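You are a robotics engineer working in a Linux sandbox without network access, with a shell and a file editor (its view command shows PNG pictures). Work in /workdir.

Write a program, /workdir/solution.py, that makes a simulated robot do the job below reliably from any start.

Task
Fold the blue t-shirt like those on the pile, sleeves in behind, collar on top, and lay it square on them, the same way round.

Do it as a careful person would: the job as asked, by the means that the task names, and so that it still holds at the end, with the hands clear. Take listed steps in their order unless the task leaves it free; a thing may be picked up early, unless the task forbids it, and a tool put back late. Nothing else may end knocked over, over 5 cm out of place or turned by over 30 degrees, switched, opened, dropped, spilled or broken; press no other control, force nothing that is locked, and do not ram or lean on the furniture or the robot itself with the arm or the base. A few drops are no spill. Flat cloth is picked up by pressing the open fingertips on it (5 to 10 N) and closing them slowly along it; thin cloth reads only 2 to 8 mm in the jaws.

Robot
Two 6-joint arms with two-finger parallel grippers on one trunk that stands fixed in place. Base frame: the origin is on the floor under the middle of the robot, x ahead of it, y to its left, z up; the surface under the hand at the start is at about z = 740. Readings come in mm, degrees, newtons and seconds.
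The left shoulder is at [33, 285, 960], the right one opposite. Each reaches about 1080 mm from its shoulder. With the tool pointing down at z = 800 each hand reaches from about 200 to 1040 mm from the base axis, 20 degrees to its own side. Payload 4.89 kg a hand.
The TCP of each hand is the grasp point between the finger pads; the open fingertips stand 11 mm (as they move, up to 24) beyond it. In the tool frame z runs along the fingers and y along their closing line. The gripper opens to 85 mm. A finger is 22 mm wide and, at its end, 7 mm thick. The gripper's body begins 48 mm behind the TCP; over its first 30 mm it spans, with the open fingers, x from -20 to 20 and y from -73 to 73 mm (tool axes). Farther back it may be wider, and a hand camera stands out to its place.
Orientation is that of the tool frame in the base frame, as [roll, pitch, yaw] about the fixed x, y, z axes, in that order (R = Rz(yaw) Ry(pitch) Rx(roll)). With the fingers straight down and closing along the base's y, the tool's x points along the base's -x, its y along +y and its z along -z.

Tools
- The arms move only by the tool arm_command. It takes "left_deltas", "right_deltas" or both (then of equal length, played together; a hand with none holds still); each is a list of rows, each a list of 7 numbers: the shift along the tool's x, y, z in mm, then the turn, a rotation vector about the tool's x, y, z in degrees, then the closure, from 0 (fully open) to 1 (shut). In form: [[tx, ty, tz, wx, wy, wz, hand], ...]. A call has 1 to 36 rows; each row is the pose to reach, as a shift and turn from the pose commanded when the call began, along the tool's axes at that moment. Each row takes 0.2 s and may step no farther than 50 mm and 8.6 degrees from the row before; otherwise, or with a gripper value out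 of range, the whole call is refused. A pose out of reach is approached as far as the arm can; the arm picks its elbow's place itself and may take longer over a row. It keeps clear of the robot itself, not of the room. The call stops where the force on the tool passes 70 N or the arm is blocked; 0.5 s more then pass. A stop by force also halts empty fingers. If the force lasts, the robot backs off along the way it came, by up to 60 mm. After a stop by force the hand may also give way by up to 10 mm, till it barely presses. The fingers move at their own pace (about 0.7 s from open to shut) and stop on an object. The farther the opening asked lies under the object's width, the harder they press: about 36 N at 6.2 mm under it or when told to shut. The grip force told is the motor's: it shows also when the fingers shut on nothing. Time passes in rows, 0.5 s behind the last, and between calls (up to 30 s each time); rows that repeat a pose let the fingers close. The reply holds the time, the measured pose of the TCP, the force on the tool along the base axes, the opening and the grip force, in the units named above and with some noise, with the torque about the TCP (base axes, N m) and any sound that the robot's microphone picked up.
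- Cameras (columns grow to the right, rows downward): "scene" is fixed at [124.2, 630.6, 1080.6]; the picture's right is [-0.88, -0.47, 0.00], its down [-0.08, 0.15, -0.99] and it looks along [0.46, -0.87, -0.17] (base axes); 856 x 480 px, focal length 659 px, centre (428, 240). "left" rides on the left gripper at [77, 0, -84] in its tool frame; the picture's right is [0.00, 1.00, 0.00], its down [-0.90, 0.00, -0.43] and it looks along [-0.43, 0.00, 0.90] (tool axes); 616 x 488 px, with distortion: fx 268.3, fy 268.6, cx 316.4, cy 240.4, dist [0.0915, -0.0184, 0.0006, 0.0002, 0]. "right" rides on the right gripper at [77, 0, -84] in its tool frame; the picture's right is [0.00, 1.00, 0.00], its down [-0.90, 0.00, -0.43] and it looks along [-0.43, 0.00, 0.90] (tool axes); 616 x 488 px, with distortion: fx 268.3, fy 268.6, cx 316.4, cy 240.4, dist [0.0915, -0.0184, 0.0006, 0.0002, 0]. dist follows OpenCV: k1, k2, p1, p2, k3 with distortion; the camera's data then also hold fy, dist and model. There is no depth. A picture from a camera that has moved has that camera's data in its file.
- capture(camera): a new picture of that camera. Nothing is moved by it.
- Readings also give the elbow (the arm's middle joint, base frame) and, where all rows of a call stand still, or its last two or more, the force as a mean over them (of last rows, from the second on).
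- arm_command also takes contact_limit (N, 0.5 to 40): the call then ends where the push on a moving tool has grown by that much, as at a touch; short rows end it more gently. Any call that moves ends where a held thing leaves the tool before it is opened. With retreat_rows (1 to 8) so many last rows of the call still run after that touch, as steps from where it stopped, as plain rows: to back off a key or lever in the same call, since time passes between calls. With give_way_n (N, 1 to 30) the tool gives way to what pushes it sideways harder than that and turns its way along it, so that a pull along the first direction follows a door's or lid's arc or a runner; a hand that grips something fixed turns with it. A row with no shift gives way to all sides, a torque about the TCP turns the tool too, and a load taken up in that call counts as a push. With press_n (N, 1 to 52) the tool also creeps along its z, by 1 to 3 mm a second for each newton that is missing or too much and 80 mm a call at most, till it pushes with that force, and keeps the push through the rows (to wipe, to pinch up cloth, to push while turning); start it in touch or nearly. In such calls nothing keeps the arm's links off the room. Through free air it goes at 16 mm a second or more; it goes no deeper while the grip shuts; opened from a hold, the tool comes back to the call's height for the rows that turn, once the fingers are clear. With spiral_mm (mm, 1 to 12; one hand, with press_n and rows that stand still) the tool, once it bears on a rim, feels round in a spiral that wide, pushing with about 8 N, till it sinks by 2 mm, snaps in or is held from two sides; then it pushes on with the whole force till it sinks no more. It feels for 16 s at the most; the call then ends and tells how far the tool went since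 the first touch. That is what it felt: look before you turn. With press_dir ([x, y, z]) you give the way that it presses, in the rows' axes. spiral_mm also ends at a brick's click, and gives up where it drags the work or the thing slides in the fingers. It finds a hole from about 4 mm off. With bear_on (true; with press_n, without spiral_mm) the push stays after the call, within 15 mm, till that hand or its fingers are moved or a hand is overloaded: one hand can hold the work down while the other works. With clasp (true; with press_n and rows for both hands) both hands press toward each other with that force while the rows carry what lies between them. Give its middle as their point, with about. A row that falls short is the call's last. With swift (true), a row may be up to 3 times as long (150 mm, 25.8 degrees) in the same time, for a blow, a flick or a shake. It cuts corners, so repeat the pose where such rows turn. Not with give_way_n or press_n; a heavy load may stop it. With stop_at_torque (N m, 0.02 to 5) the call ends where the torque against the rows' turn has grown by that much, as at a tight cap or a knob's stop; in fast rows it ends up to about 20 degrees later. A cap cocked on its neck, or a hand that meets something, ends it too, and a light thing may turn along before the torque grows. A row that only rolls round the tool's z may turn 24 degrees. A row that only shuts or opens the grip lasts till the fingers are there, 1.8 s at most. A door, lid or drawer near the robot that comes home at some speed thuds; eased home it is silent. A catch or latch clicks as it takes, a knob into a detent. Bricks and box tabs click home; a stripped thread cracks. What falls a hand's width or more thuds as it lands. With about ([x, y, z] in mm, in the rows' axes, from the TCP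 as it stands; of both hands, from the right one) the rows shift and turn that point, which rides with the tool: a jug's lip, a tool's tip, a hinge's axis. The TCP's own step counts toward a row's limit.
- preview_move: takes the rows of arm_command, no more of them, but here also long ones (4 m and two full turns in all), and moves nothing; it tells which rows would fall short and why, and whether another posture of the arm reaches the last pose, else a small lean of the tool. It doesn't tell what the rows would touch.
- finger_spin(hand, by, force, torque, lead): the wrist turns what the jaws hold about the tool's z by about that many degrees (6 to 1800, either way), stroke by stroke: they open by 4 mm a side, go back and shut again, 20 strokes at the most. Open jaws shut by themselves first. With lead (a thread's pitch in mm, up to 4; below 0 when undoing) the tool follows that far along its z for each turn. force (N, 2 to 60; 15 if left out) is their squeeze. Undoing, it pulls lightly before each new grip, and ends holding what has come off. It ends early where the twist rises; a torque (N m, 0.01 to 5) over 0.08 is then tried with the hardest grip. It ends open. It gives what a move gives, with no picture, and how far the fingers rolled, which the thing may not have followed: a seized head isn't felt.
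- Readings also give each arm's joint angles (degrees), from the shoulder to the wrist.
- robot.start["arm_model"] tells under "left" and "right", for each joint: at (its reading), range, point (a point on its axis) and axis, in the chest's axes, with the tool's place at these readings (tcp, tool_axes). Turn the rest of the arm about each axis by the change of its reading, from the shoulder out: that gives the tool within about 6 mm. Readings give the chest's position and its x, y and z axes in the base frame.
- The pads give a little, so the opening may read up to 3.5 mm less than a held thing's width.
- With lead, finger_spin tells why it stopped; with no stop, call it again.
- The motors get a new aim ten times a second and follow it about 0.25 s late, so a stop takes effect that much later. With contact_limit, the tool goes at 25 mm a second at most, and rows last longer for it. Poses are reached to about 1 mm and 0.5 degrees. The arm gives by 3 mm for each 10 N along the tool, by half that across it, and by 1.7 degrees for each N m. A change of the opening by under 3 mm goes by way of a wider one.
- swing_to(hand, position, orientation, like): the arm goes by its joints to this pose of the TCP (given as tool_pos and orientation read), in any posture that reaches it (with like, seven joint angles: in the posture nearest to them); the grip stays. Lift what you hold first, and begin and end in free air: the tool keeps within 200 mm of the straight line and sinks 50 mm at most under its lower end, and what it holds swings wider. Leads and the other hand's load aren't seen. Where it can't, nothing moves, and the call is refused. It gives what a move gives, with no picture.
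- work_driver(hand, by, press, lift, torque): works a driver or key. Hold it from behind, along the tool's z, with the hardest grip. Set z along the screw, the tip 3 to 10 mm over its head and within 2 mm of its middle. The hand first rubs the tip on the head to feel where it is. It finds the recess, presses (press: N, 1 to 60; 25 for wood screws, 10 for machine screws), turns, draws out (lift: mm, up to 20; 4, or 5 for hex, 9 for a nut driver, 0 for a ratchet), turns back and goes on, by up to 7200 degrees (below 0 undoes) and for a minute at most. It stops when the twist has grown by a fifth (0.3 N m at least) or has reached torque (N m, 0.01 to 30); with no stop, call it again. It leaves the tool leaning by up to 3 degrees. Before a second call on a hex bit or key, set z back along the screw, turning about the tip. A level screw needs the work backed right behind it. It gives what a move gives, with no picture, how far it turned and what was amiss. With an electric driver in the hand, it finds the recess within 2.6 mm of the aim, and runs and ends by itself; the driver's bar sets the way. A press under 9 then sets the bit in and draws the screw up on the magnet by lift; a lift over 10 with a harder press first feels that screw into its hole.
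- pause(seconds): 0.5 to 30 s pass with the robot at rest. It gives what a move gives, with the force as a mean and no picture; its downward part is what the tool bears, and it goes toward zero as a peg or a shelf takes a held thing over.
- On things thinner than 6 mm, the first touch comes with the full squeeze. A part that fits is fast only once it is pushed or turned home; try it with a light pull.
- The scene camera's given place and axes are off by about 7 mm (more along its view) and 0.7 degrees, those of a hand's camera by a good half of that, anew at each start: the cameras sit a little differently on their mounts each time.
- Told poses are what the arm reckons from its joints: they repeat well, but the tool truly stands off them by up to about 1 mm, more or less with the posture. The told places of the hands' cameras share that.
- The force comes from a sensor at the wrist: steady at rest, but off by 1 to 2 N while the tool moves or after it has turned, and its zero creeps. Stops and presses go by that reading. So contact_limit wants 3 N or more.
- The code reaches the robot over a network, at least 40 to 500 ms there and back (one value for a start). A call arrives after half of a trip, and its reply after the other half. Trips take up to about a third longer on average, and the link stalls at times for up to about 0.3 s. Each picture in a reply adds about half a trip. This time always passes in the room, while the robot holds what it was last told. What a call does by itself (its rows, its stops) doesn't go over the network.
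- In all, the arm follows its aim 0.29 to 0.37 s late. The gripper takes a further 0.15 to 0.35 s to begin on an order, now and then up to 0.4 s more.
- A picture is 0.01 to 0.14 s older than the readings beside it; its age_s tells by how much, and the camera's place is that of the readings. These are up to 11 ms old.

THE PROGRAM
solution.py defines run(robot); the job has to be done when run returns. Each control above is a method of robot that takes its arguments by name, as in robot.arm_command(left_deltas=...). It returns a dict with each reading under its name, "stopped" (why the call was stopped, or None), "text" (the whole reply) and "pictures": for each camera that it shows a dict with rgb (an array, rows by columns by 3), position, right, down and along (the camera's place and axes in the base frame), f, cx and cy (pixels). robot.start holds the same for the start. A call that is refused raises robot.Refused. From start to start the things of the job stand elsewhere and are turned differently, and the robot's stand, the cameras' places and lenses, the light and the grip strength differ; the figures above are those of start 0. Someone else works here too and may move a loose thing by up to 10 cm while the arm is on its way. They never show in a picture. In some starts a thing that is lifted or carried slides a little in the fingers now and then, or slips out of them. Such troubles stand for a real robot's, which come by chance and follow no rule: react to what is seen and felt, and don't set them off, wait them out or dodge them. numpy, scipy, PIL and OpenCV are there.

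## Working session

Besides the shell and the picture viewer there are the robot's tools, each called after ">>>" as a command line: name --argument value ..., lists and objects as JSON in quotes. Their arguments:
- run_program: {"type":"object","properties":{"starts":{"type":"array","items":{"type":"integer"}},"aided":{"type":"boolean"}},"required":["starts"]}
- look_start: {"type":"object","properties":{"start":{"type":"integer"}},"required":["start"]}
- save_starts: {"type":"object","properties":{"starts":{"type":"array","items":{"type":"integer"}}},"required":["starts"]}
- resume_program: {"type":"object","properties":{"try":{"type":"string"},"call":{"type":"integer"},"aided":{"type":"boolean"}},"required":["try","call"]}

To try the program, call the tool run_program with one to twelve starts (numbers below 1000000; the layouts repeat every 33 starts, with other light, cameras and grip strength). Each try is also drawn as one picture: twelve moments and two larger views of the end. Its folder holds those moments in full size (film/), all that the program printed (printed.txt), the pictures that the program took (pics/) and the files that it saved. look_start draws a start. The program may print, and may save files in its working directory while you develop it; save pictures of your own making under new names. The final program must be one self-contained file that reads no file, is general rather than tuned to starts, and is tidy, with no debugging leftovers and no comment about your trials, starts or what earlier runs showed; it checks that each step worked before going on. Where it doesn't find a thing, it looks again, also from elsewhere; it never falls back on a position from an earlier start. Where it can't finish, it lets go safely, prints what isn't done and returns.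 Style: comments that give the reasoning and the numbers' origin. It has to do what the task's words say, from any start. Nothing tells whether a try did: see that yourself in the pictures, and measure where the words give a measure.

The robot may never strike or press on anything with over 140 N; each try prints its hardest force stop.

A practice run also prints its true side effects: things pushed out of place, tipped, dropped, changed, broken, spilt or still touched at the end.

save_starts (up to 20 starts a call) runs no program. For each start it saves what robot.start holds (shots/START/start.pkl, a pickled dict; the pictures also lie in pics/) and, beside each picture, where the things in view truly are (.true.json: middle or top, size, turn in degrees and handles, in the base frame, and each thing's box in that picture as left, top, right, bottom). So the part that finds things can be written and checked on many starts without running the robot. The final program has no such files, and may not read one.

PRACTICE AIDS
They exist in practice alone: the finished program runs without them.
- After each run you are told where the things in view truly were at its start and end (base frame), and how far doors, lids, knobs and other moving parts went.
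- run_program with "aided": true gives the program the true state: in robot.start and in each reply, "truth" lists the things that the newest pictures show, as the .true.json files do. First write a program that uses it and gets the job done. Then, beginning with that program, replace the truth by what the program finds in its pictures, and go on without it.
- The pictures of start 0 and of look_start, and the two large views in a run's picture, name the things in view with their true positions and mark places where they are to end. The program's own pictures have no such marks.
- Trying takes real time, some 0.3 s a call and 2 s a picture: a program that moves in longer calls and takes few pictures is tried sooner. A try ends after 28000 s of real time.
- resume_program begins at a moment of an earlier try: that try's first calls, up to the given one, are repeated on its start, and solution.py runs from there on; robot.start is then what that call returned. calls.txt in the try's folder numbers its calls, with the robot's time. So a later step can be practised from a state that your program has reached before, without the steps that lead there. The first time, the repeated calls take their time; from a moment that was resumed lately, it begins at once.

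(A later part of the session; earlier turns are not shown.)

```bash
cd /workdir/dev; cat p0_head.py p7_job.py
```

```text
"""Fold the loose t-shirt like those on the pile and lay it on them.

1. Survey the table with the hand cameras: the pile, the loose shirt and the free room.
2. Hang the shirt up and draw it out on the table, until it is seen to lie flat and face down.
3. Fold both sides in with their sleeves, to the pile's width, and the hem up, to its length.
4. Hang the packet up by its fold and lower it onto the pile, which turns it face up.

Each step is checked by the jaws' width or in pictures; after a setback the shirt is laid out anew.
Lengths are in mm, angles in degrees, forces in newtons.
"""
from collections import namedtuple
from itertools import combinations, product
from operator import itemgetter

import numpy as np
import cv2
from scipy import ndimage
from scipy.optimize import least_squares
from scipy.spatial import cKDTree
from scipy.spatial.transform import Rotation

HANDS = ("left", "right")
UP = np.array([0.0, 0.0, 1.0])
TABLE = 740.0       # height of the table, from the robot's description
TIP = 24.0          # shut fingertips stand this far beyond the TCP
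FULL_OPEN = 85.0
CAMERA = np.array([77.0, 0.0, -84.0])       # a hand's camera, in tool axes from the TCP


def unit(v):
    v = np.asarray(v, float)
    return v / np.maximum(np.linalg.norm(v, axis=-1, keepdims=True), 1e-9)


def heading(degrees):
    return np.stack([np.cos(np.radians(degrees)), np.sin(np.radians(degrees))], -1)


def bearing(v):
    return float(np.degrees(np.arctan2(v[1], v[0])))


def cross(a, b):
    return a[..., 0] * b[..., 1] - a[..., 1] * b[..., 0]


def wrap(degrees, period=360.0):
    return (degrees + period / 2) % period - period / 2


def at(xy, height):
    """The point so high over the table."""
    return np.array([xy[0], xy[1], TABLE + height])


def mirrored(u, v):
    return np.array([[u, v], [-u, v]], float)


class Axes:
    """A garment's own axes on the table: u across, v from the collar toward the hem."""

    def __init__(self, origin, collar):
        self.origin, self.collar = np.asarray(origin, float), collar
        self.u, self.v = heading(collar + 90), -heading(collar)

    def world(self, uv):
        uv = np.asarray(uv, float)
        return self.origin + uv[..., :1] * self.u + uv[..., 1:] * self.v

    def local(self, xy):
        return (np.asarray(xy, float) - self.origin) @ np.array([self.u, self.v]).T


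def centred(shape, middle, collar):
    """The axes that put the middle of a shape on this point."""
    return Axes(Axes(middle, collar).world(-shape.mean(0)), collar)


class Setback(Exception):
    """A step did not work; the hands let go and the job is taken up afresh."""


class Impasse(Setback):
    """A setback that another attempt would not get past."""


def tool_frames(yaw, pitch=0.0, roll=0.0):
    """Tool pointing down, its camera side facing away from `yaw`, closing across `yaw`.
    Pitch swings the fingers toward `yaw` and keeps both tips level; roll swings them sideways."""
    angles = np.stack(np.broadcast_arrays(yaw, -np.asarray(pitch), roll), -1).astype(float)
    return Rotation.from_euler("ZYX", angles, degrees=True).as_matrix() @ np.diag([-1.0, 1.0, -1.0])


def tip_shortfall(opening):
    """Open fingertips end short of shut ones, by 13 mm at full opening: they swing on links."""
    return 13.0 * (max(opening - 10.0, 0.0) / (FULL_OPEN - 10.0)) ** 2


# ------------------------ The job

LAYS = 12           # two to four lays spread a shirt; far more mean that there is no room for it
ATTEMPTS = 4


class Job:
    def __init__(self, robot):
        self.robot, self.body = robot, Body(robot)
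        self.corrections = {h: np.zeros(6) for h in HANDS}
        self.pile = self.map = self.top = self.room = self.spot = None
        self.home = {h: self.body.pose(h) for h in HANDS}
        self.shirt_near = self.taken_at = self.views = None
        self.leeway = 0.0       # a fold is first held to more than the job asks, as stacking adds its own error

    # ---- looking

    def pictures(self):
        return [View(self.robot.capture(camera=h)["pictures"][h], h, self.corrections[h]) for h in HANDS]

    def view(self, target, distance, aside=130.0, apart=0.0, ahead=None, turns=(0, 0)):
        """Both cameras look at `target` (or at points `apart` to each side of it), each from its own side."""
        body = self.body
        ahead = bearing(target) if ahead is None else ahead
        for extra in (0, 60, 120):
            left = heading(ahead + 90)
            cost, route = body.plan([Stop({h: body.viewpoint(h, at(target + s * apart * left, 0), distance,
                                                             ahead + turn, s * (aside + extra) * left)
                                           for h, s, turn in zip(HANDS, (1, -1), turns)}, "fixed")], flips=(0,))
            if cost < body.IMPOSSIBLE:
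                self.go(route)
                if min(body.opening.values()) < FULL_OPEN:      # wide fingers hide least, but need room
                    body.grip({h: FULL_OPEN for h in HANDS})
                return self.pictures()
        return []

    def survey(self):
        """Find the blue things, then look at them from several sides: that corrects the cameras'
        places, and gives the pile and the free part of the table."""
        views = self.pictures()
        patch = Patch((650, 0), 800, 4.0)
        for elsewhere in ((600, 0), (550, 350), (550, -350), None):
            blue = opened(np.any([view.colours(patch, 30.0)[1] for view in views], 0), 8)
            blue = patch.xy[blue & (patch.xy[..., 0] > 200)]        # the arms have light blue caps
            if len(blue) > 1000:
                break
            if elsewhere is None:
                raise Setback("no blue shirts are to be seen")
            views += self.view(np.array(elsewhere, float), 600)
        middle = blue.mean(0)
        ahead = wrap(bearing(np.linalg.eigh(np.cov(blue.T))[1][:, 0]), 180)
        views += self.view(middle + 60 * heading(ahead), 600, 60, 150, ahead)
        for distance, aside, turn in ((430, 20, -80), (430, 60, 75), (380, 0, -150), (380, 0, 0)):
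            views += self.view(middle, distance, aside, 150, ahead, (turn, -turn))
        self.corrections = calibrate(views, middle)
        for view in views:
            view.position, view.axes = view.corrected(self.corrections[view.camera])
        self.map = Patch(middle, 800, 4.0)
        pile = find_pile(views, self.map)
        if pile is None:
            raise Setback("the pile of folded shirts is not to be seen")
        self.top = table_top(views, self.map, pile.axes.origin)
        self.note_pile(pile)
        loose = opened(silhouette(views, self.map, 10.0)[0], 3) & (self.room > 0)
        if not blobs(loose, 300):
            raise Setback("no loose shirt is to be seen beside the pile")
        self.shirt_near = self.map.xy[max(blobs(loose, 300), key=np.sum)].mean(0)

    def note_pile(self, pile):
        """Work out the free table, and the heights that hands and arms must keep above."""
        self.pile, patch = pile, self.map
        under_pile = patch.fill(pile.corners(12))
        free = self.top & ~under_pile
        self.room = (ndimage.distance_transform_edt(free) - ndimage.distance_transform_edt(~free)) * patch.step
        # Whatever is not bare table counts as 70 mm high, except the gap between table and robot.
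        behind_edge = np.any([patch.sample(self.top, k * patch.xy) for k in np.linspace(0.3, 0.94, 17)], 0)
        things = cv2.dilate((under_pile | (behind_edge & ~self.top)).astype("u1"), disc(24 / patch.step))
        heights = TABLE + things * max(70.0, pile.height + 10)
        self.body.ground = lambda xy: patch.sample(heights, xy)

    def see_shirt(self, near, distance=560.0, height=4.0):
        """The loose shirt's outline, and whether its print shows."""
        for _ in range(4):
            views = self.views = self.view(near, distance)
            for view in views:
                view.hide(np.array([at(c, h) for c in self.pile.corners(14) for h in (0, self.pile.height)]))
            patch = Patch(near, 480, 2.0)
            cloth, white, seen = silhouette(views, patch, height)
            cloth = opened(cloth, 2) & (self.map.sample(self.room, patch.xy) > -60)
            found = max(blobs(cloth, 3000), key=np.sum, default=None)
            if found is not None:
                outline = patch.outline(found)
                cut = patch.sample(cv2.dilate((~seen).astype("u1"), disc(3)), outline) > 0
                cut &= ~patch.sample(patch.fill(self.pile.corners(50)), outline)
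                near = self.shirt_near = outline.mean(0)
                if cut.sum() < 3:
                    return outline, (white & found).sum() > 500
            distance = min(distance + 80, 700)
        self.shirt_near = None
        raise Setback("the loose shirt is not to be seen")

    # ---- choosing places on the table

    def guess(self, *path):
        return np.minimum(*awkwardness(self.body, path))

    def best_place(self, footprint, guess_for, cost_of):
        """Where to lay something down. All places are rated by room and by a guess at the holds that
        follow; the best are planned in full, the more of them the harder they turn out."""
        def cramped(axes):
            return (np.maximum(45 - self.map.sample(self.room, axes.world(footprint)).min(-1), 0) / 14) ** 2

        def rated(middle, collar):
            place = centred(footprint, middle, collar)
            return 8 * cramped(place) + cost_of(place), middle, place

        cells = self.map.xy[::5, ::5][self.room[::5, ::5] > 130]
        middles, collars = np.repeat(cells, 36, 0), np.tile(np.arange(0.0, 360, 10), len(cells))
        axes = centred(footprint, middles[:, None], collars[:, None])
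        guesses = cramped(axes) + guess_for(axes)
        best = (np.inf,)
        for tried in range(1, 13):
            k = guesses.argmin()
            best = min(best, rated(middles[k], collars[k]), key=itemgetter(0))
            if best[0] < 16 * tried:
                return best[2]
            guesses[(np.linalg.norm(middles - middles[k], axis=1) < 70) & (abs(wrap(collars - collars[k])) < 15)] = np.inf
        for _ in range(3):      # at the limit of reach a small shift or turn may do it
            for step in np.vstack([np.diag([20, 20, 7]), -np.diag([20, 20, 7])]):
                if best[0] > self.body.IMPOSSIBLE:
                    best = min(best, rated(best[1] + step[:2], best[2].collar + step[2]), key=itemgetter(0))
        return best[2]

    def cost(self, *steps, from_here=False):
        return sum(Hold(self.body, *step[:3], from_here=from_here).cost for step in steps)

    def last_steps(self, axes):
        length = self.pile.size[1]
        return hem_fold(axes, mirrored(GRIP_U, HEM[1]), length), stacking(axes, length, self.pile, self.short(length))

    def guess_last_steps(self, axes):
        hem = [(axes.world(mirrored(GRIP_U, v)), 0) for v in (HEM[1] + 30, 80)]
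        fold = mirrored(GRIP_U, self.pile.size[1])
        return self.guess(*hem) + self.guess((axes.world(fold), 0), (self.pile.axes.world(fold[::-1]), 0))

    def fold_cost(self, place, from_here=False):
        """What the folds and the way to the pile would cost with the shirt flat in this place, and to
        where it had best be drawn, if at all, once its near side is folded in."""
        width, side = self.pile.size[0], near_side(place)

        def far_side_on(axes):
            return self.cost(side_fold(axes, CORNERS * [-side, 1], width), *self.last_steps(axes), from_here=from_here)

        best = (far_side_on(place), None)
        half_folded = np.minimum(PATTERN, (width / 2, np.inf)) * [side, 1]
        rooms = [self.map.sample(self.room, place.world(half_folded + [side * way, 0])).min() for way in range(0, 161, 20)]
        way = 20 * np.sum(np.minimum.accumulate(rooms)[1:] >= min(rooms[0], 30))
        if best[0] > 150 and way:
            nearer = Axes(place.world((side * way, 0)), place.collar)
            cost = 80 + self.cost(sliding(place, nearer, ON_FLAP * [side, 1]), from_here=from_here) + far_side_on(nearer)
            best = min(best, (cost, nearer), key=itemgetter(0))
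        return self.cost(side_fold(place, CORNERS * [side, 1], width), from_here=from_here) + best[0], best[1]

    def short(self, length):
        """By how much the hands fall short of hanging the packet over the pile's collar."""
        for short in np.arange(0.0, 100, 3):
            points = self.pile.axes.world(mirrored(GRIP_U, short - length / 2 - 4))
            poses = [np.r_[at(p, length + self.pile.height + 26), self.pile.axes.collar + 90, 0, 0] for p in points]
            if all(self.body.choices(h, Stop(None), pose)[0][0] < self.body.IMPOSSIBLE for h, pose in zip(HANDS, poses)):
                return short
        return 0.0

    def choose_spot(self):
        """Where the shirt should lie face down to be folded."""
        def drawback(axes, side):
            """The trailing hem corner bunches up if it sweeps over the pile. Where the shirt can only be laid
            toward its right, the first lay ends face up, which costs one more."""
            sweep = (HEM * [-1, 1] - np.outer((20, 50, 80, 110), heading(LEVEL))) * [side, 1]
            return (self.body.ground(axes.world(sweep)) > TABLE).sum(-1) + (side < 0)

        def guess_for(axes):
            lays = [self.guess((axes.world((CORNERS + [DRAG + 20, -100]) * [-side, 1]), 420)) + 3 * drawback(axes, side)
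                    for side in (1, -1)]
            folds = [self.guess((axes.world((CORNERS - [(50, 20), (20, 5)]) * [side, 1]), 0)) for side in (1, -1)]
            return np.minimum(*lays) + sum(folds) + self.guess_last_steps(axes)

        def cost_of(place):
            lay = np.inf
            for side in (1, -1):
                if lay > 30 * drawback(place, side):
                    cost = self.side_hold(place, CORNERS * [-side, 1], place, side, from_here=False)[0]
                    lay = min(lay, 30 * drawback(place, side) + cost)
            # A laid shirt lies up to 4 degrees askew; the folds must be possible either way.
            turned = [centred(PATTERN, place.world(PATTERN.mean(0)), place.collar + turn) for turn in (-4, 4)]
            return lay + np.mean([self.fold_cost(axes)[0] for axes in turned])

        self.spot = self.best_place(PATTERN[::3], guess_for, cost_of)

    def side_hold(self, axes, corners, place, side, slant=LEVEL, from_here=True):
        """Cost and hold for a lay by one side. With the hands level the shirt hangs evenly between them;
        drawn straight across, which is only for want of reach, it tends to pleat."""
        best = (np.inf,)
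        for *manner, drawback in ((slant, True, 0), (slant, False, 100), (0.0, False, 250)):
            if best[0] > drawback:
                hold = Hold(self.body, *side_lay(self.body, axes, corners, place, side, *manner), from_here=from_here)
                best = min(best, (hold.cost + drawback, hold), key=itemgetter(0))
< truncated lines 306-342 >
...       raise Setback("the cloth could not be pinched")

    def check_held(self):
        """Two layers of this cloth read 1.4 mm or more; empty jaws read 0."""
        if min(self.body.now[h + "_gripper_width"] for h in HANDS) < 0.6:
            raise Setback("a hand holds no cloth")

    def carry(self, hold, until):
        self.go(hold.route, until)
        self.check_held()

    def tauten(self, most):
        """Move the hands apart until the cloth pulls, and give the width at which it is just taut."""
        body = self.body
        line = body.tip("left") - body.tip("right")
        step = np.r_[unit(line), 0, 0, 0] * (most - np.linalg.norm(line)) / 2
        body.play([(Stop(None, speed=25.0), {h: body.pose(h) + s * step for h, s in zip(HANDS, (1, -1))})], contact_limit=3)
        return np.linalg.norm(body.tip("left") - body.tip("right"))

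    def put_down(self, hold):
        """The hands move on while they open, so that the rear finger does not push the cloth back."""
        self.carry(hold, "laid")
        shifts = {h: 15 * np.r_[hold.forward, abs(self.body.frame(h)[2, 1])] for h in HANDS}
        self.body.grip({h: 30.0 for h in HANDS}, 3, shifts)
        self.taken_at = None
        self.go(hold.route)

    def let_go(self):
        """Bring whatever is held back to where it was taken up, and open the fingers low over the table."""
        body = self.body
        if self.taken_at:
            high = {h: np.r_[pose[:2], max(pose[2], body.tip(h)[2]), pose[3:]] for h, pose in self.taken_at.items()}
            low = {h: pose - np.r_[50 * UP, 0, 0, 0] for h, pose in self.taken_at.items()}
            cost, route = body.plan([Stop(high, speed=150.0), Stop(low, speed=120.0)], flips=(0,))
            if cost < body.IMPOSSIBLE:
                body.play(route)
        body.grip({h: OPENING for h in HANDS}, 2)
        self.taken_at = None

    def withdraw(self):
        """Raise the hands and take them to their places at the start: together, or one first."""
        body = self.body
        raised = {h: body.pose(h) + np.r_[max(TABLE + 200 - body.tip(h)[2], 0) * UP, 0, 0, 0] for h in HANDS}
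        ways = [[raised, self.home], [self.home]] + [[raised, {**raised, h: self.home[h]}, self.home] for h in HANDS]
        cost, route = min((body.plan([Stop(poses) for poses in way]) for way in ways), key=itemgetter(0))
        if cost < body.IMPOSSIBLE:
            body.play(route)

    # ---- the steps

    def open_out(self, shirt):
        """Hang a crumpled shirt up by its two farthest tips and draw it out on the table."""
        body, tips = self.body, shirt.tips()
        if cross(tips[0] - tips[1], shirt.outline.mean(0) - tips[1]) < 0:
            tips = tips[::-1]       # so the side that lies on top stays on top
        pinches = [Pinch(tip - INSET * heading(shirt.outward(tip)), shirt.outward(tip), (-60, 60)) for tip in tips]
        half = min(np.linalg.norm(tips[0] - tips[1]), 440) / 2
        # The cloth comes to lie up to 390 mm behind the hands, askew to one side or the other.
        half_print = np.array([(150, -10), (205, 190), (205, 272), (30, 385)], float)
        footprint = resample(np.vstack([half_print, half_print[::-1] * [-1, 1]]), 30)
        lay = lambda place: laying(body, pinches, place.world(mirrored(half, 0)), -place.v, 380.0)

        def onward(axes):
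            return 2 * self.guess((axes.world([(170, 100), (130, 330)]), 0), (self.spot.world(side_points(0)), 0))

        def guess_for(axes):
            ends = [(axes.world(mirrored(half, v)), height) for v, height in ((380 + DRAG, 400), (0, 0))]
            return self.guess((tips, 0), *ends) + onward(axes)

        place = self.best_place(footprint, guess_for, lambda p: Hold(body, *lay(p), from_here=False).cost + 8 * onward(p))
        return self.hang_and_lay(Hold(body, *lay(place)), 40, 8)

    def hang_and_lay(self, hold, slack, ease):
        """The route is planned for the widest hold; the cloth is lifted `slack` narrower, then pulled taut."""
        most = hold.width()
        self.take(hold)
        hold.narrow(self.body, min(most - slack, np.linalg.norm(self.body.tip("left") - self.body.tip("right"))), "hung")
        self.carry(hold, "hung")
        hold.narrow(self.body, self.tauten(most + ease) - ease)
        self.put_down(hold)
        return np.mean([self.body.tip(h)[:2] for h in HANDS], 0) - 200 * hold.forward

    def lay_by_side(self, shirt, by_left, slant):
        """Hung by the cuff and the hem corner of one side, the shirt and its other sleeve fall straight.
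        It is taken by the wearer's left or right as wished, and laid face down, as far as reach allows.
        Gives where it lies then, and whether it was taken by the left."""
        left = -1 if shirt.face_up else 1
        options = []
        for side, toward in product((1, -1), repeat=2):
            cost, hold = self.side_hold(shirt.axes, shirt.corners(side), self.spot, toward, slant)
            ends_face_up = shirt.face_up != (side != toward)
            cost += 450 * ((side == left) != by_left) + (400 if side == left else 120) * ends_face_up
            options.append((cost, hold, side == left))
        _, hold, by_left = min(options, key=itemgetter(0))
        return self.hang_and_lay(hold, 45, 20), by_left

    def smoothing(self, shirt, side):
        """Pleats form on the side that hung free. Lifted by that side to about the middle, stretched and
        drawn down again while the other side stays on the table, the cloth must lie flat."""
        still = align(PATTERN[side * PATTERN[:, 0] < -100], shirt.outline, shirt.axes)[0]
        place = Axes(still.world(20 * heading(LEVEL) * [side, 1]), still.collar)
        return Hold(self.body, *side_lay(self.body, shirt.axes, shirt.corners(side), place, side, LEVEL, True, 220.0))

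    def look(self, near):
        return Shirt(*self.see_shirt(near))

    def spread(self):
        """Lay the shirt out until it lies flat and face down. A pleat of 15 mm across it takes
        3.5 % off its area; the demands ease a little with each lay, and the slant is varied."""
        shirt, by_left, smoothed = self.look(self.shirt_near), False, 2
        for lays in range(LAYS + 1):
            ease = max(lays - 3, 0)
            pleated = shirt.wrinkles(self.views) > 12 + ease
            if not (shirt.face_up or pleated) and shirt.spread > 0.985 - 0.005 * ease and shirt.flaw() < 20 + 3 * ease:
                cost, nearer = self.fold_cost(shirt.axes, True)
                if cost < self.body.IMPOSSIBLE:
                    return shirt, nearer
                smoothed = 2
            if lays == LAYS:
                raise Impasse("the shirt will not lie flat within reach")
            held = (1 if by_left else -1) * (-1) ** smoothed        # face down, the wearer's left is +u
            if (smoothed < 1 + pleated and not shirt.face_up and shirt.spread > 0.84 and shirt.side_length(held) > 300
                    and (hold := self.smoothing(shirt, -held)).cost < self.body.IMPOSSIBLE):
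                near, smoothed = self.hang_and_lay(hold, 0, 20), smoothed + 1
            elif shirt.spread > 0.55 and min(shirt.disorder(1), shirt.disorder(-1)) < 155:
                (near, by_left), smoothed = self.lay_by_side(shirt, not by_left, LEVEL - 4 * (ease // 2 % 3)), 0
            else:
                near, by_left, smoothed = self.open_out(shirt), False, 2
            shirt = self.look(near)

    def follow(self, shirt, untouched, height):
        """Look again after a fold; the part of the outline that was left alone tells any shift."""
        outline, face_up = self.see_shirt(shirt.middle, 500.0, height)
        local = shirt.local()
        return Shirt(outline, face_up, align(local[untouched(*local.T)], outline, shirt.axes, scale=5.0)[0])

    def turn_over(self, step):
        hold = Hold(self.body, *step)
        self.take(hold)
        self.put_down(hold)

    def fold_side(self, shirt, side):
        width = self.pile.size[0]
        self.turn_over(side_fold(shirt.axes, shirt.corners(side), width))
        shirt = self.follow(shirt, lambda u, v: (side * u < 0) | ((side * u < 65) & (v < 100)), 7.0)
        off = [side * shirt.edge((0, v), (side, 0))[0] - fold_line(v, width) for v in range(60, 400, 20)]
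        if np.abs(off).max() > 21 + self.leeway or np.mean(off[:9]) < -10 - self.leeway:
            raise Setback("a side did not fold in straight")
        return shirt

    def slide(self, shirt, place, points):
        hold = Hold(self.body, *sliding(shirt.axes, place, points))
        self.take(hold)
        self.taken_at = None
        # Half a millimetre deeper than the press, the fingertips stay in touch although poses are 1 mm off.
        pressed = {h: self.body.tip(h)[2] - corner_drop(self.body.pose(h)) - 0.5 for h in HANDS}
        for _, poses in hold.route[:-1]:
            for h, pose in poses.items():
                pose[2] = pressed[h] + corner_drop(pose)
        self.go(hold.route, "laid")
        self.go(hold.route)
        moved = self.follow(Shirt(place.world(shirt.local()), False, place), lambda u, v: abs(u) < HEM[0] + 10, 7.0)
        if abs(moved.spread - shirt.spread) > 0.04:
            raise Setback("the shirt lost its shape as it was slid")
        return moved

    def bring_round(self, strip):
        """Hands that stand side by side pinch upright and hold all layers. If that gains much, the
        strip is slid to where they stand best for the hem and for the way to the pile."""
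        footprint, now = resample(strip.local(), 25), strip.axes

        def blocked(axes):
            start, end = (a.world(ON_STRIP.mean(0)) for a in (now, axes))
            way = [centred(ON_STRIP, start + k * (end - start), now.collar + k * wrap(axes.collar - now.collar))
                   for k in np.linspace(0.2, 1, 5)]
            return np.any([self.map.sample(self.room, a.world(footprint)).min(-1) < 12 for a in way], 0) * self.body.IMPOSSIBLE

        def guess_for(axes):
            return blocked(axes) + self.guess_last_steps(axes) + self.guess(*[(a.world(ON_STRIP), 0) for a in (now, axes)])

        def cost_of(place):
            return blocked(place) + 2 * self.cost(*self.last_steps(place)) + self.cost(sliding(now, place, ON_STRIP))

        place = self.best_place(footprint, guess_for, cost_of)
        worthwhile = cost_of(place) + 20 < 2 * self.cost(*self.last_steps(now))
        return self.slide(strip, place, ON_STRIP) if worthwhile else strip

    def fold_hem(self, shirt):
        length = self.pile.size[1]
        v = shirt.edge((0, 0), (0, 1))[1] - INSET
        across = [shirt.edge((0, v), (side, 0))[0] - side * 20 for side in (1, -1)]
        across = np.mean(across) + np.array([0.5, -0.5]) * max(across[0] - across[1], 112)
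        self.turn_over(hem_fold(shirt.axes, np.array([shirt.edge((u, 0), (0, 1)) for u in across]), length))
        packet = self.follow(shirt, lambda u, v: v < length - 60, 14.0)
        size = fit_box(packet.outline, packet.axes.collar)[1]
        if abs(size - self.pile.size).max() > 18 + self.leeway:
            raise Setback("the hem did not fold up to the pile's size")
        if packet.extreme((0, -1))[1] < -10 - self.leeway:
            raise Setback("the hem was folded up past the collar")
        return packet

    def stack(self, packet):
        box, (_, length) = fit_box(packet.outline, packet.axes.collar)
        axes = Axes(box.origin, (box.collar + packet.axes.collar) / 2)
        axes = Axes(axes.world((0, -length / 2)), axes.collar)
        for short in self.short(length) + np.arange(0, 25, 4):
            hold = Hold(self.body, *stacking(axes, length, self.pile, short))
            if hold.cost < self.body.IMPOSSIBLE:
                break
        self.take(hold)
        self.carry(hold, "hung")
        self.carry(hold, "above")
        self.put_down(hold)

    def pile_views(self):
        near = self.pile.axes.origin
        return self.view(near, 420, ahead=self.pile.axes.collar) + self.view(near, 420, turns=(-70, 70))

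    def see_pile(self):
        return Folded(self.pile_views(), self.pile.axes.origin)

    def faults(self):
        """What is amiss with the shirt on the pile. The limits are those of a neat fold."""
        pile, views = self.pile, self.pile_views()
        top = Folded(views, pile.axes.origin)
        if top.height < pile.height + 15:
            raise Setback("the shirt has not come to lie on the pile")
        u, v = pile.axes.local(top.outline).T
        edges = np.array([np.percentile(u, 85), -np.percentile(u, 15), -v.min(), v.max()])
        # A flap low at a side shows only from that side; seen so, a neat side bulges by 6 mm too.
        patch = Patch(pile.axes.origin, 200, 2.0)
        sides = [opened(view.colours(patch, pile.height + 5)[1], 2) & patch.fill(pile.corners(45)) for view in views[:2]]
        juts = [np.max(s * pile.axes.local(patch.xy[cloth])[:, 0], initial=0) - max(edge, pile.size[0] / 2) - 6
                for s, cloth, edge in zip((1, -1), sides, edges)]
        checks = {"its edges lie over 25 mm off the pile's": abs(edges - np.repeat(pile.size / 2, 2)).max() > 25,
                  "it is not smooth and square": top.fullness < 0.84 or top.height > pile.height + 48,
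                  "it does not lie face up, the same way round": (len(top.print) < 0.4 * len(pile.print)
                                                                  or abs(wrap(top.axes.collar - pile.axes.collar)) > 10),
                  "cloth sticks out by over 15 mm": max(juts) > 15}
        return [fault for fault, found in checks.items() if found]

    def attempt(self):
        if self.shirt_near is None:
            self.survey()
            self.choose_spot()
        shirt, nearer = self.spread()
        self.note_pile(self.see_pile())     # its size shows better with no heap beside it
        side = near_side(shirt.axes)
        shirt = self.fold_side(shirt, side)
        if nearer:
            shirt = self.slide(shirt, nearer, ON_FLAP * [side, 1])
        strip = self.fold_side(shirt, -side)
        self.note_pile(self.see_pile())     # it may have been moved meanwhile
        self.stack(self.fold_hem(self.bring_round(strip)))
        return self.faults()

    def work(self):
        """Gives what is not done in the end."""
        for setbacks in range(ATTEMPTS):
            self.leeway = 3.0 * setbacks
            try:
                faults = self.attempt()
                self.withdraw()
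                return faults
            except (Setback, self.robot.Refused) as trouble:
                print(f"Setback: {trouble}.")
                self.let_go()
                self.withdraw()
                if isinstance(trouble, Impasse):
                    break
        return ["the shirt is not folded and stacked"]


def run(robot):
    faults = Job(robot).work()
    print("Not done: " + "; ".join(faults) + "." if faults else "The shirt lies folded on the pile.")
```

>>> run_program --starts '[499,500,501,502,503,504,508,509,512,519,520,525]' --aided true

```text
start 499: the program ran to its end; ended at 426 s after 172 calls; force stops 0; side effects: none; picture: runs/036_start499/film.png
truly, at the start (base frame, mm): blue t-shirt middle [478.0, -126.0, 766.0], its own corners (two of the hem, then the upper outer ends) [[496.0, -130.0, 741.0], [456.0, -77.0, 741.0], [430.0, -44.0, 745.0], [552.0, -192.0, 741.0]], the middle of its top edge [465.0, -12.0, 741.0], 24% lying open; folded blue t-shirt middle [462.0, 179.0, 792.0], turned -95.0 degrees; folded blue t-shirt middle [465.0, 169.0, 771.0], turned -93.0 degrees; folded blue t-shirt middle [471.0, 173.0, 750.0], turned -96.0 degrees; touch-up case middle [735.0, -545.0, 755.0], turned -90.0 degrees
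truly, at the end (base frame, mm): blue t-shirt middle [440.0, 177.0, 817.0], its own corners (two of the hem, then the upper outer ends) [[501.0, 213.0, 807.0], [491.0, 129.0, 811.0], [495.0, 219.0, 818.0], [482.0, 125.0, 820.0]], the middle of its top edge [569.0, 171.0, 804.0], 29% lying open; folded blue t-shirt middle [462.0, 179.0, 792.0], turned -95.0 degrees; folded blue t-shirt middle [465.0, 169.0, 771.0], turned -93.0 degrees; folded blue t-shirt middle [471.0, 173.0, 750.0], turned -96.0 degrees; touch-up case middle [735.0, -545.0, 755.0], turned -90.0 degrees

start 500: the program ran to its end; ended at 322 s after 135 calls; force stops 0; side effects: none; picture: runs/036_start500/film.png
truly, at the start (base frame, mm): blue t-shirt middle [486.0, -219.0, 766.0], its own corners (two of the hem, then the upper outer ends) [[504.0, -224.0, 741.0], [465.0, -170.0, 741.0], [439.0, -137.0, 745.0], [559.0, -285.0, 741.0]], the middle of its top edge [473.0, -105.0, 741.0], 24% lying open; folded blue t-shirt middle [539.0, 84.0, 792.0], turned -107.0 degrees; folded blue t-shirt middle [539.0, 73.0, 771.0], turned -106.0 degrees; folded blue t-shirt middle [546.0, 79.0, 750.0], turned -109.0 degrees; touch-up case middle [685.0, -645.0, 755.0], turned -90.0 degrees; shoe brush middle [575.0, -795.0, 757.0], turned 2.0 degrees
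truly, at the end (base frame, mm): blue t-shirt middle [512.0, 91.0, 817.0], its own corners (two of the hem, then the upper outer ends) [[577.0, 109.0, 809.0], [552.0, 40.0, 804.0], [570.0, 98.0, 812.0], [560.0, 50.0, 819.0]], the middle of its top edge [643.0, 54.0, 804.0], 30% lying open; folded blue t-shirt middle [539.0, 84.0, 792.0], turned -107.0 degrees; folded blue t-shirt middle [539.0, 73.0, 771.0], turned -106.0 degrees; folded blue t-shirt middle [546.0, 79.0, 750.0], turned -109.0 degrees; touch-up case middle [685.0, -645.0, 755.0], turned -90.0 degrees; shoe brush middle [575.0, -795.0, 757.0], turned 2.0 degrees

start 501: the program ran to its end; ended at 317 s after 132 calls; force stops 0; side effects: none; picture: runs/036_start501/film.png
truly, at the start (base frame, mm): blue t-shirt middle [558.0, -231.0, 766.0], its own corners (two of the hem, then the upper outer ends) [[576.0, -237.0, 741.0], [541.0, -180.0, 741.0], [518.0, -145.0, 745.0], [625.0, -303.0, 741.0]], the middle of its top edge [555.0, -116.0, 741.0], 24% lying open; folded blue t-shirt middle [512.0, 73.0, 792.0], turned -86.0 degrees; folded blue t-shirt middle [519.0, 70.0, 771.0], turned -85.0 degrees; folded blue t-shirt middle [524.0, 75.0, 750.0], turned -88.0 degrees; touch-up case middle [785.0, -645.0, 755.0], turned -90.0 degrees; shoe brush middle [675.0, -795.0, 757.0], turned 2.0 degrees
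truly, at the end (base frame, mm): blue t-shirt middle [492.0, 72.0, 817.0], its own corners (two of the hem, then the upper outer ends) [[556.0, 122.0, 809.0], [561.0, 31.0, 808.0], [540.0, 104.0, 815.0], [532.0, 37.0, 821.0]], the middle of its top edge [619.0, 85.0, 804.0], 30% lying open; folded blue t-shirt middle [512.0, 73.0, 792.0], turned -86.0 degrees; folded blue t-shirt middle [519.0, 70.0, 771.0], turned -85.0 degrees; folded blue t-shirt middle [524.0, 75.0, 750.0], turned -88.0 degrees; touch-up case middle [785.0, -645.0, 755.0], turned -90.0 degrees; shoe brush middle [675.0, -795.0, 757.0], turned 2.0 degrees

start 502: the program ran to its end; ended at 431 s after 206 calls; force stops 0; side effects: none; picture: runs/036_start502/film.png
truly, at the start (base frame, mm): blue t-shirt middle [666.0, -31.0, 766.0], its own corners (two of the hem, then the upper outer ends) [[682.0, -20.0, 741.0], [616.0, -13.0, 741.0], [574.0, -9.0, 745.0], [765.0, -22.0, 741.0]], the middle of its top edge [574.0, 38.0, 741.0], 24% lying open; folded blue t-shirt middle [508.0, 252.0, 792.0], turned -38.0 degrees; folded blue t-shirt middle [513.0, 255.0, 771.0], turned -37.0 degrees; folded blue t-shirt middle [513.0, 263.0, 750.0], turned -40.0 degrees
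truly, at the end (base frame, mm): blue t-shirt middle [495.0, 232.0, 820.0], its own corners (two of the hem, then the upper outer ends) [[503.0, 327.0, 805.0], [559.0, 244.0, 818.0], [473.0, 282.0, 827.0], [539.0, 251.0, 817.0]], the middle of its top edge [568.0, 342.0, 804.0], 28% lying open; folded blue t-shirt middle [508.0, 251.0, 792.0], turned -38.0 degrees; folded blue t-shirt middle [513.0, 255.0, 771.0], turned -37.0 degrees; folded blue t-shirt middle [513.0, 263.0, 750.0], turned -40.0 degrees

start 503: the program ran to its end; ended at 296 s after 130 calls; force stops 0; side effects: none; picture: runs/036_start503/film.png
truly, at the start (base frame, mm): blue t-shirt middle [501.0, -63.0, 766.0], its own corners (two of the hem, then the upper outer ends) [[518.0, -72.0, 741.0], [494.0, -10.0, 741.0], [478.0, 29.0, 745.0], [555.0, -146.0, 741.0]], the middle of its top edge [519.0, 50.0, 741.0], 24% lying open; folded blue t-shirt middle [567.0, 228.0, 792.0], turned -93.0 degrees; folded blue t-shirt middle [570.0, 219.0, 771.0], turned -92.0 degrees; folded blue t-shirt middle [575.0, 223.0, 750.0], turned -95.0 degrees; touch-up case middle [735.0, -495.0, 755.0], turned -90.0 degrees
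truly, at the end (base frame, mm): blue t-shirt middle [548.0, 228.0, 817.0], its own corners (two of the hem, then the upper outer ends) [[624.0, 270.0, 808.0], [610.0, 188.0, 809.0], [601.0, 265.0, 821.0], [587.0, 183.0, 827.0]], the middle of its top edge [671.0, 223.0, 804.0], 28% lying open; folded blue t-shirt middle [567.0, 228.0, 792.0], turned -93.0 degrees; folded blue t-shirt middle [570.0, 219.0, 771.0], turned -92.0 degrees; folded blue t-shirt middle [575.0, 223.0, 750.0], turned -95.0 degrees; touch-up case middle [735.0, -495.0, 755.0], turned -90.0 degrees

start 504: the program ran to its end; ended at 354 s after 129 calls; force stops 0; side effects: none; picture: runs/036_start504/film.png
truly, at the start (base frame, mm): blue t-shirt middle [660.0, -90.0, 766.0], its own corners (two of the hem, then the upper outer ends) [[677.0, -97.0, 741.0], [646.0, -39.0, 741.0], [625.0, -2.0, 745.0], [723.0, -166.0, 741.0]], the middle of its top edge [663.0, 24.0, 741.0], 24% lying open; folded blue t-shirt middle [668.0, 249.0, 792.0], turned -95.0 degrees; folded blue t-shirt middle [671.0, 238.0, 771.0], turned -94.0 degrees; folded blue t-shirt middle [677.0, 242.0, 750.0], turned -97.0 degrees; touch-up case middle [885.0, -495.0, 755.0], turned -90.0 degrees
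truly, at the end (base frame, mm): blue t-shirt middle [764.0, -130.0, 743.0], its own corners (two of the hem, then the upper outer ends) [[664.0, 115.0, 749.0], [920.0, 64.0, 746.0], [983.0, -279.0, 755.0], [506.0, -187.0, 747.0]], the middle of its top edge [726.0, -320.0, 742.0], 96% lying open; folded blue t-shirt middle [668.0, 249.0, 792.0], turned -95.0 degrees; folded blue t-shirt middle [671.0, 238.0, 771.0], turned -94.0 degrees; folded blue t-shirt middle [677.0, 242.0, 750.0], turned -97.0 degrees; touch-up case middle [885.0, -495.0, 755.0], turned -90.0 degrees
Setback: the shirt will not lie flat within reach.

start 508: the program ran to its end; ended at 206 s after 86 calls; force stops 0; side effects: none; picture: runs/036_start508/film.png
truly, at the start (base frame, mm): blue t-shirt middle [385.0, -196.0, 766.0], its own corners (two of the hem, then the upper outer ends) [[402.0, -204.0, 741.0], [376.0, -143.0, 741.0], [359.0, -105.0, 745.0], [441.0, -277.0, 741.0]], the middle of its top edge [399.0, -82.0, 741.0], 24% lying open; folded blue t-shirt middle [393.0, 146.0, 792.0], turned -89.0 degrees; folded blue t-shirt middle [399.0, 141.0, 771.0], turned -88.0 degrees; folded blue t-shirt middle [403.0, 145.0, 750.0], turned -90.0 degrees; touch-up case middle [635.0, -595.0, 755.0], turned -90.0 degrees
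truly, at the end (base frame, mm): blue t-shirt middle [728.0, -146.0, 749.0], its own corners (two of the hem, then the upper outer ends) [[762.0, 73.0, 757.0], [841.0, 32.0, 742.0], [660.0, -245.0, 757.0], [737.0, -249.0, 756.0]], the middle of its top edge [671.0, -333.0, 742.0], 47% lying open; folded blue t-shirt middle [393.0, 146.0, 792.0], turned -89.0 degrees; folded blue t-shirt middle [399.0, 141.0, 771.0], turned -88.0 degrees; folded blue t-shirt middle [403.0, 145.0, 750.0], turned -90.0 degrees; touch-up case middle [635.0, -595.0, 755.0], turned -90.0 degrees
Setback: a side did not fold in straight.

start 509: the program ran to its end; ended at 337 s after 151 calls; force stops 0; side effects: none; picture: runs/036_start509/film.png
truly, at the start (base frame, mm): blue t-shirt middle [394.0, -306.0, 766.0], its own corners (two of the hem, then the upper outer ends) [[411.0, -313.0, 741.0], [379.0, -255.0, 741.0], [359.0, -218.0, 745.0], [457.0, -382.0, 741.0]], the middle of its top edge [397.0, -191.0, 741.0], 24% lying open; folded blue t-shirt middle [411.0, 0.0, 792.0], turned -97.0 degrees; folded blue t-shirt middle [413.0, -13.0, 771.0], turned -96.0 degrees; folded blue t-shirt middle [419.0, -9.0, 750.0], turned -99.0 degrees; touch-up case middle [635.0, -745.0, 755.0], turned -90.0 degrees
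truly, at the end (base frame, mm): blue t-shirt middle [766.0, -186.0, 748.0], its own corners (two of the hem, then the upper outer ends) [[792.0, 20.0, 748.0], [879.0, -4.0, 754.0], [697.0, -273.0, 761.0], [756.0, -278.0, 757.0]], the middle of its top edge [693.0, -372.0, 742.0], 55% lying open; folded blue t-shirt middle [411.0, 0.0, 792.0], turned -98.0 degrees; folded blue t-shirt middle [413.0, -13.0, 771.0], turned -96.0 degrees; folded blue t-shirt middle [419.0, -9.0, 750.0], turned -99.0 degrees; touch-up case middle [635.0, -745.0, 755.0], turned -90.0 degrees
Setback: a side did not fold in straight.

start 512: the program ran to its end; ended at 392 s after 148 calls; force stops 0; side effects: none; picture: runs/036_start512/film.png
truly, at the start (base frame, mm): blue t-shirt middle [529.0, -119.0, 766.0], its own corners (two of the hem, then the upper outer ends) [[547.0, -124.0, 741.0], [510.0, -68.0, 741.0], [487.0, -34.0, 745.0], [599.0, -189.0, 741.0]], the middle of its top edge [523.0, -4.0, 741.0], 24% lying open; folded blue t-shirt middle [460.0, 124.0, 792.0], turned -94.0 degrees; folded blue t-shirt middle [463.0, 115.0, 771.0], turned -93.0 degrees; folded blue t-shirt middle [469.0, 118.0, 750.0], turned -95.0 degrees; touch-up case middle [735.0, -595.0, 755.0], turned -90.0 degrees
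truly, at the end (base frame, mm): blue t-shirt middle [441.0, 126.0, 818.0], its own corners (two of the hem, then the upper outer ends) [[503.0, 153.0, 809.0], [514.0, 100.0, 808.0], [465.0, 161.0, 811.0], [478.0, 108.0, 817.0]], the middle of its top edge [571.0, 114.0, 804.0], 28% lying open; folded blue t-shirt middle [460.0, 124.0, 792.0], turned -94.0 degrees; folded blue t-shirt middle [463.0, 115.0, 771.0], turned -93.0 degrees; folded blue t-shirt middle [469.0, 118.0, 750.0], turned -95.0 degrees; touch-up case middle [735.0, -595.0, 755.0], turned -90.0 degrees

start 519: the program ran to its end; ended at 331 s after 137 calls; force stops 0; side effects: none; picture: runs/036_start519/film.png
truly, at the start (base frame, mm): blue t-shirt middle [473.0, -185.0, 766.0], its own corners (two of the hem, then the upper outer ends) [[492.0, -185.0, 741.0], [441.0, -142.0, 741.0], [409.0, -115.0, 745.0], [559.0, -233.0, 741.0]], the middle of its top edge [435.0, -76.0, 741.0], 24% lying open; folded blue t-shirt middle [538.0, 64.0, 792.0], turned -72.0 degrees; touch-up case middle [685.0, -645.0, 755.0], turned -90.0 degrees; folded blue t-shirt middle [544.0, 58.0, 771.0], turned -71.0 degrees; folded blue t-shirt middle [548.0, 68.0, 750.0], turned -74.0 degrees; shoe brush middle [575.0, -795.0, 757.0], turned 2.0 degrees; cream jar middle [685.0, -802.0, 758.0], turned -90.0 degrees
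truly, at the end (base frame, mm): blue t-shirt middle [517.0, 53.0, 815.0], its own corners (two of the hem, then the upper outer ends) [[555.0, 146.0, 806.0], [606.0, -27.0, 797.0], [553.0, 92.0, 808.0], [564.0, 35.0, 822.0]], the middle of its top edge [644.0, 96.0, 804.0], 32% lying open; folded blue t-shirt middle [538.0, 64.0, 792.0], turned -72.0 degrees; touch-up case middle [685.0, -645.0, 755.0], turned -90.0 degrees; folded blue t-shirt middle [544.0, 58.0, 771.0], turned -71.0 degrees; folded blue t-shirt middle [548.0, 68.0, 750.0], turned -74.0 degrees; shoe brush middle [575.0, -795.0, 757.0], turned 2.0 degrees; cream jar middle [685.0, -802.0, 758.0], turned -90.0 degrees

start 520: the program ran to its end; ended at 320 s after 144 calls; force stops 0; side effects: none; picture: runs/036_start520/film.png
truly, at the start (base frame, mm): blue t-shirt middle [437.0, -137.0, 766.0], its own corners (two of the hem, then the upper outer ends) [[456.0, -141.0, 741.0], [415.0, -89.0, 741.0], [388.0, -56.0, 745.0], [512.0, -201.0, 741.0]], the middle of its top edge [421.0, -23.0, 741.0], 24% lying open; folded blue t-shirt middle [519.0, 173.0, 792.0], turned -92.0 degrees; folded blue t-shirt middle [523.0, 166.0, 771.0], turned -91.0 degrees; touch-up case middle [685.0, -545.0, 755.0], turned -90.0 degrees; cream jar middle [685.0, -702.0, 758.0], turned -90.0 degrees; shoe brush middle [575.0, -695.0, 757.0], turned 2.0 degrees
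truly, at the end (base frame, mm): blue t-shirt middle [497.0, 169.0, 817.0], its own corners (two of the hem, then the upper outer ends) [[562.0, 196.0, 809.0], [559.0, 107.0, 808.0], [528.0, 210.0, 824.0], [547.0, 142.0, 813.0]], the middle of its top edge [625.0, 162.0, 804.0], 29% lying open; folded blue t-shirt middle [519.0, 173.0, 792.0], turned -92.0 degrees; folded blue t-shirt middle [523.0, 166.0, 771.0], turned -91.0 degrees; touch-up case middle [685.0, -545.0, 755.0], turned -90.0 degrees; folded blue t-shirt middle [528.0, 169.0, 750.0], turned -93.0 degrees; cream jar middle [685.0, -702.0, 758.0], turned -90.0 degrees; shoe brush middle [575.0, -695.0, 757.0], turned 2.0 degrees; wax crayon middle [657.0, -777.0, 766.0], turned -90.0 degrees; wax crayon middle [705.0, -777.0, 766.0], turned -90.0 degrees

start 525: the program ran to its end; ended at 395 s after 158 calls; force stops 0; side effects: none; picture: runs/036_start525/film.png
truly, at the start (base frame, mm): blue t-shirt middle [537.0, -164.0, 766.0], its own corners (two of the hem, then the upper outer ends) [[554.0, -173.0, 741.0], [528.0, -111.0, 741.0], [512.0, -72.0, 745.0], [592.0, -246.0, 741.0]], the middle of its top edge [553.0, -50.0, 741.0], 24% lying open; folded blue t-shirt middle [543.0, 168.0, 792.0], turned -89.0 degrees; folded blue t-shirt middle [549.0, 163.0, 771.0], turned -88.0 degrees; folded blue t-shirt middle [552.0, 167.0, 750.0], turned -91.0 degrees; touch-up case middle [735.0, -595.0, 755.0], turned -90.0 degrees; shoe brush middle [625.0, -745.0, 757.0], turned 2.0 degrees; cream jar middle [735.0, -752.0, 758.0], turned -90.0 degrees; sole rubber middle [595.0, -820.0, 756.0], turned -94.0 degrees; wax crayon middle [659.0, -827.0, 766.0], turned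 -90.0 degrees; wax crayon middle [707.0, -827.0, 766.0], turned -90.0 degrees; wax crayon middle [755.0, -827.0, 766.0], turned -90.0 degrees
truly, at the end (base frame, mm): blue t-shirt middle [526.0, 169.0, 816.0], its own corners (two of the hem, then the upper outer ends) [[599.0, 263.0, 801.0], [597.0, 116.0, 814.0], [567.0, 204.0, 807.0], [571.0, 139.0, 822.0]], the middle of its top edge [648.0, 164.0, 804.0], 30% lying open; folded blue t-shirt middle [543.0, 168.0, 792.0], turned -89.0 degrees; folded blue t-shirt middle [549.0, 163.0, 771.0], turned -88.0 degrees; folded blue t-shirt middle [552.0, 167.0, 750.0], turned -91.0 degrees; touch-up case middle [735.0, -595.0, 755.0], turned -90.0 degrees; shoe brush middle [625.0, -745.0, 757.0], turned 2.0 degrees; cream jar middle [735.0, -752.0, 758.0], turned -90.0 degrees; sole rubber middle [595.0, -820.0, 756.0], turned -94.0 degrees; wax crayon middle [659.0, -827.0, 766.0], turned -90.0 degrees; wax crayon middle [707.0, -827.0, 766.0], turned -90.0 degrees; wax crayon middle [755.0, -827.0, 766.0], turned -90.0 degrees
```

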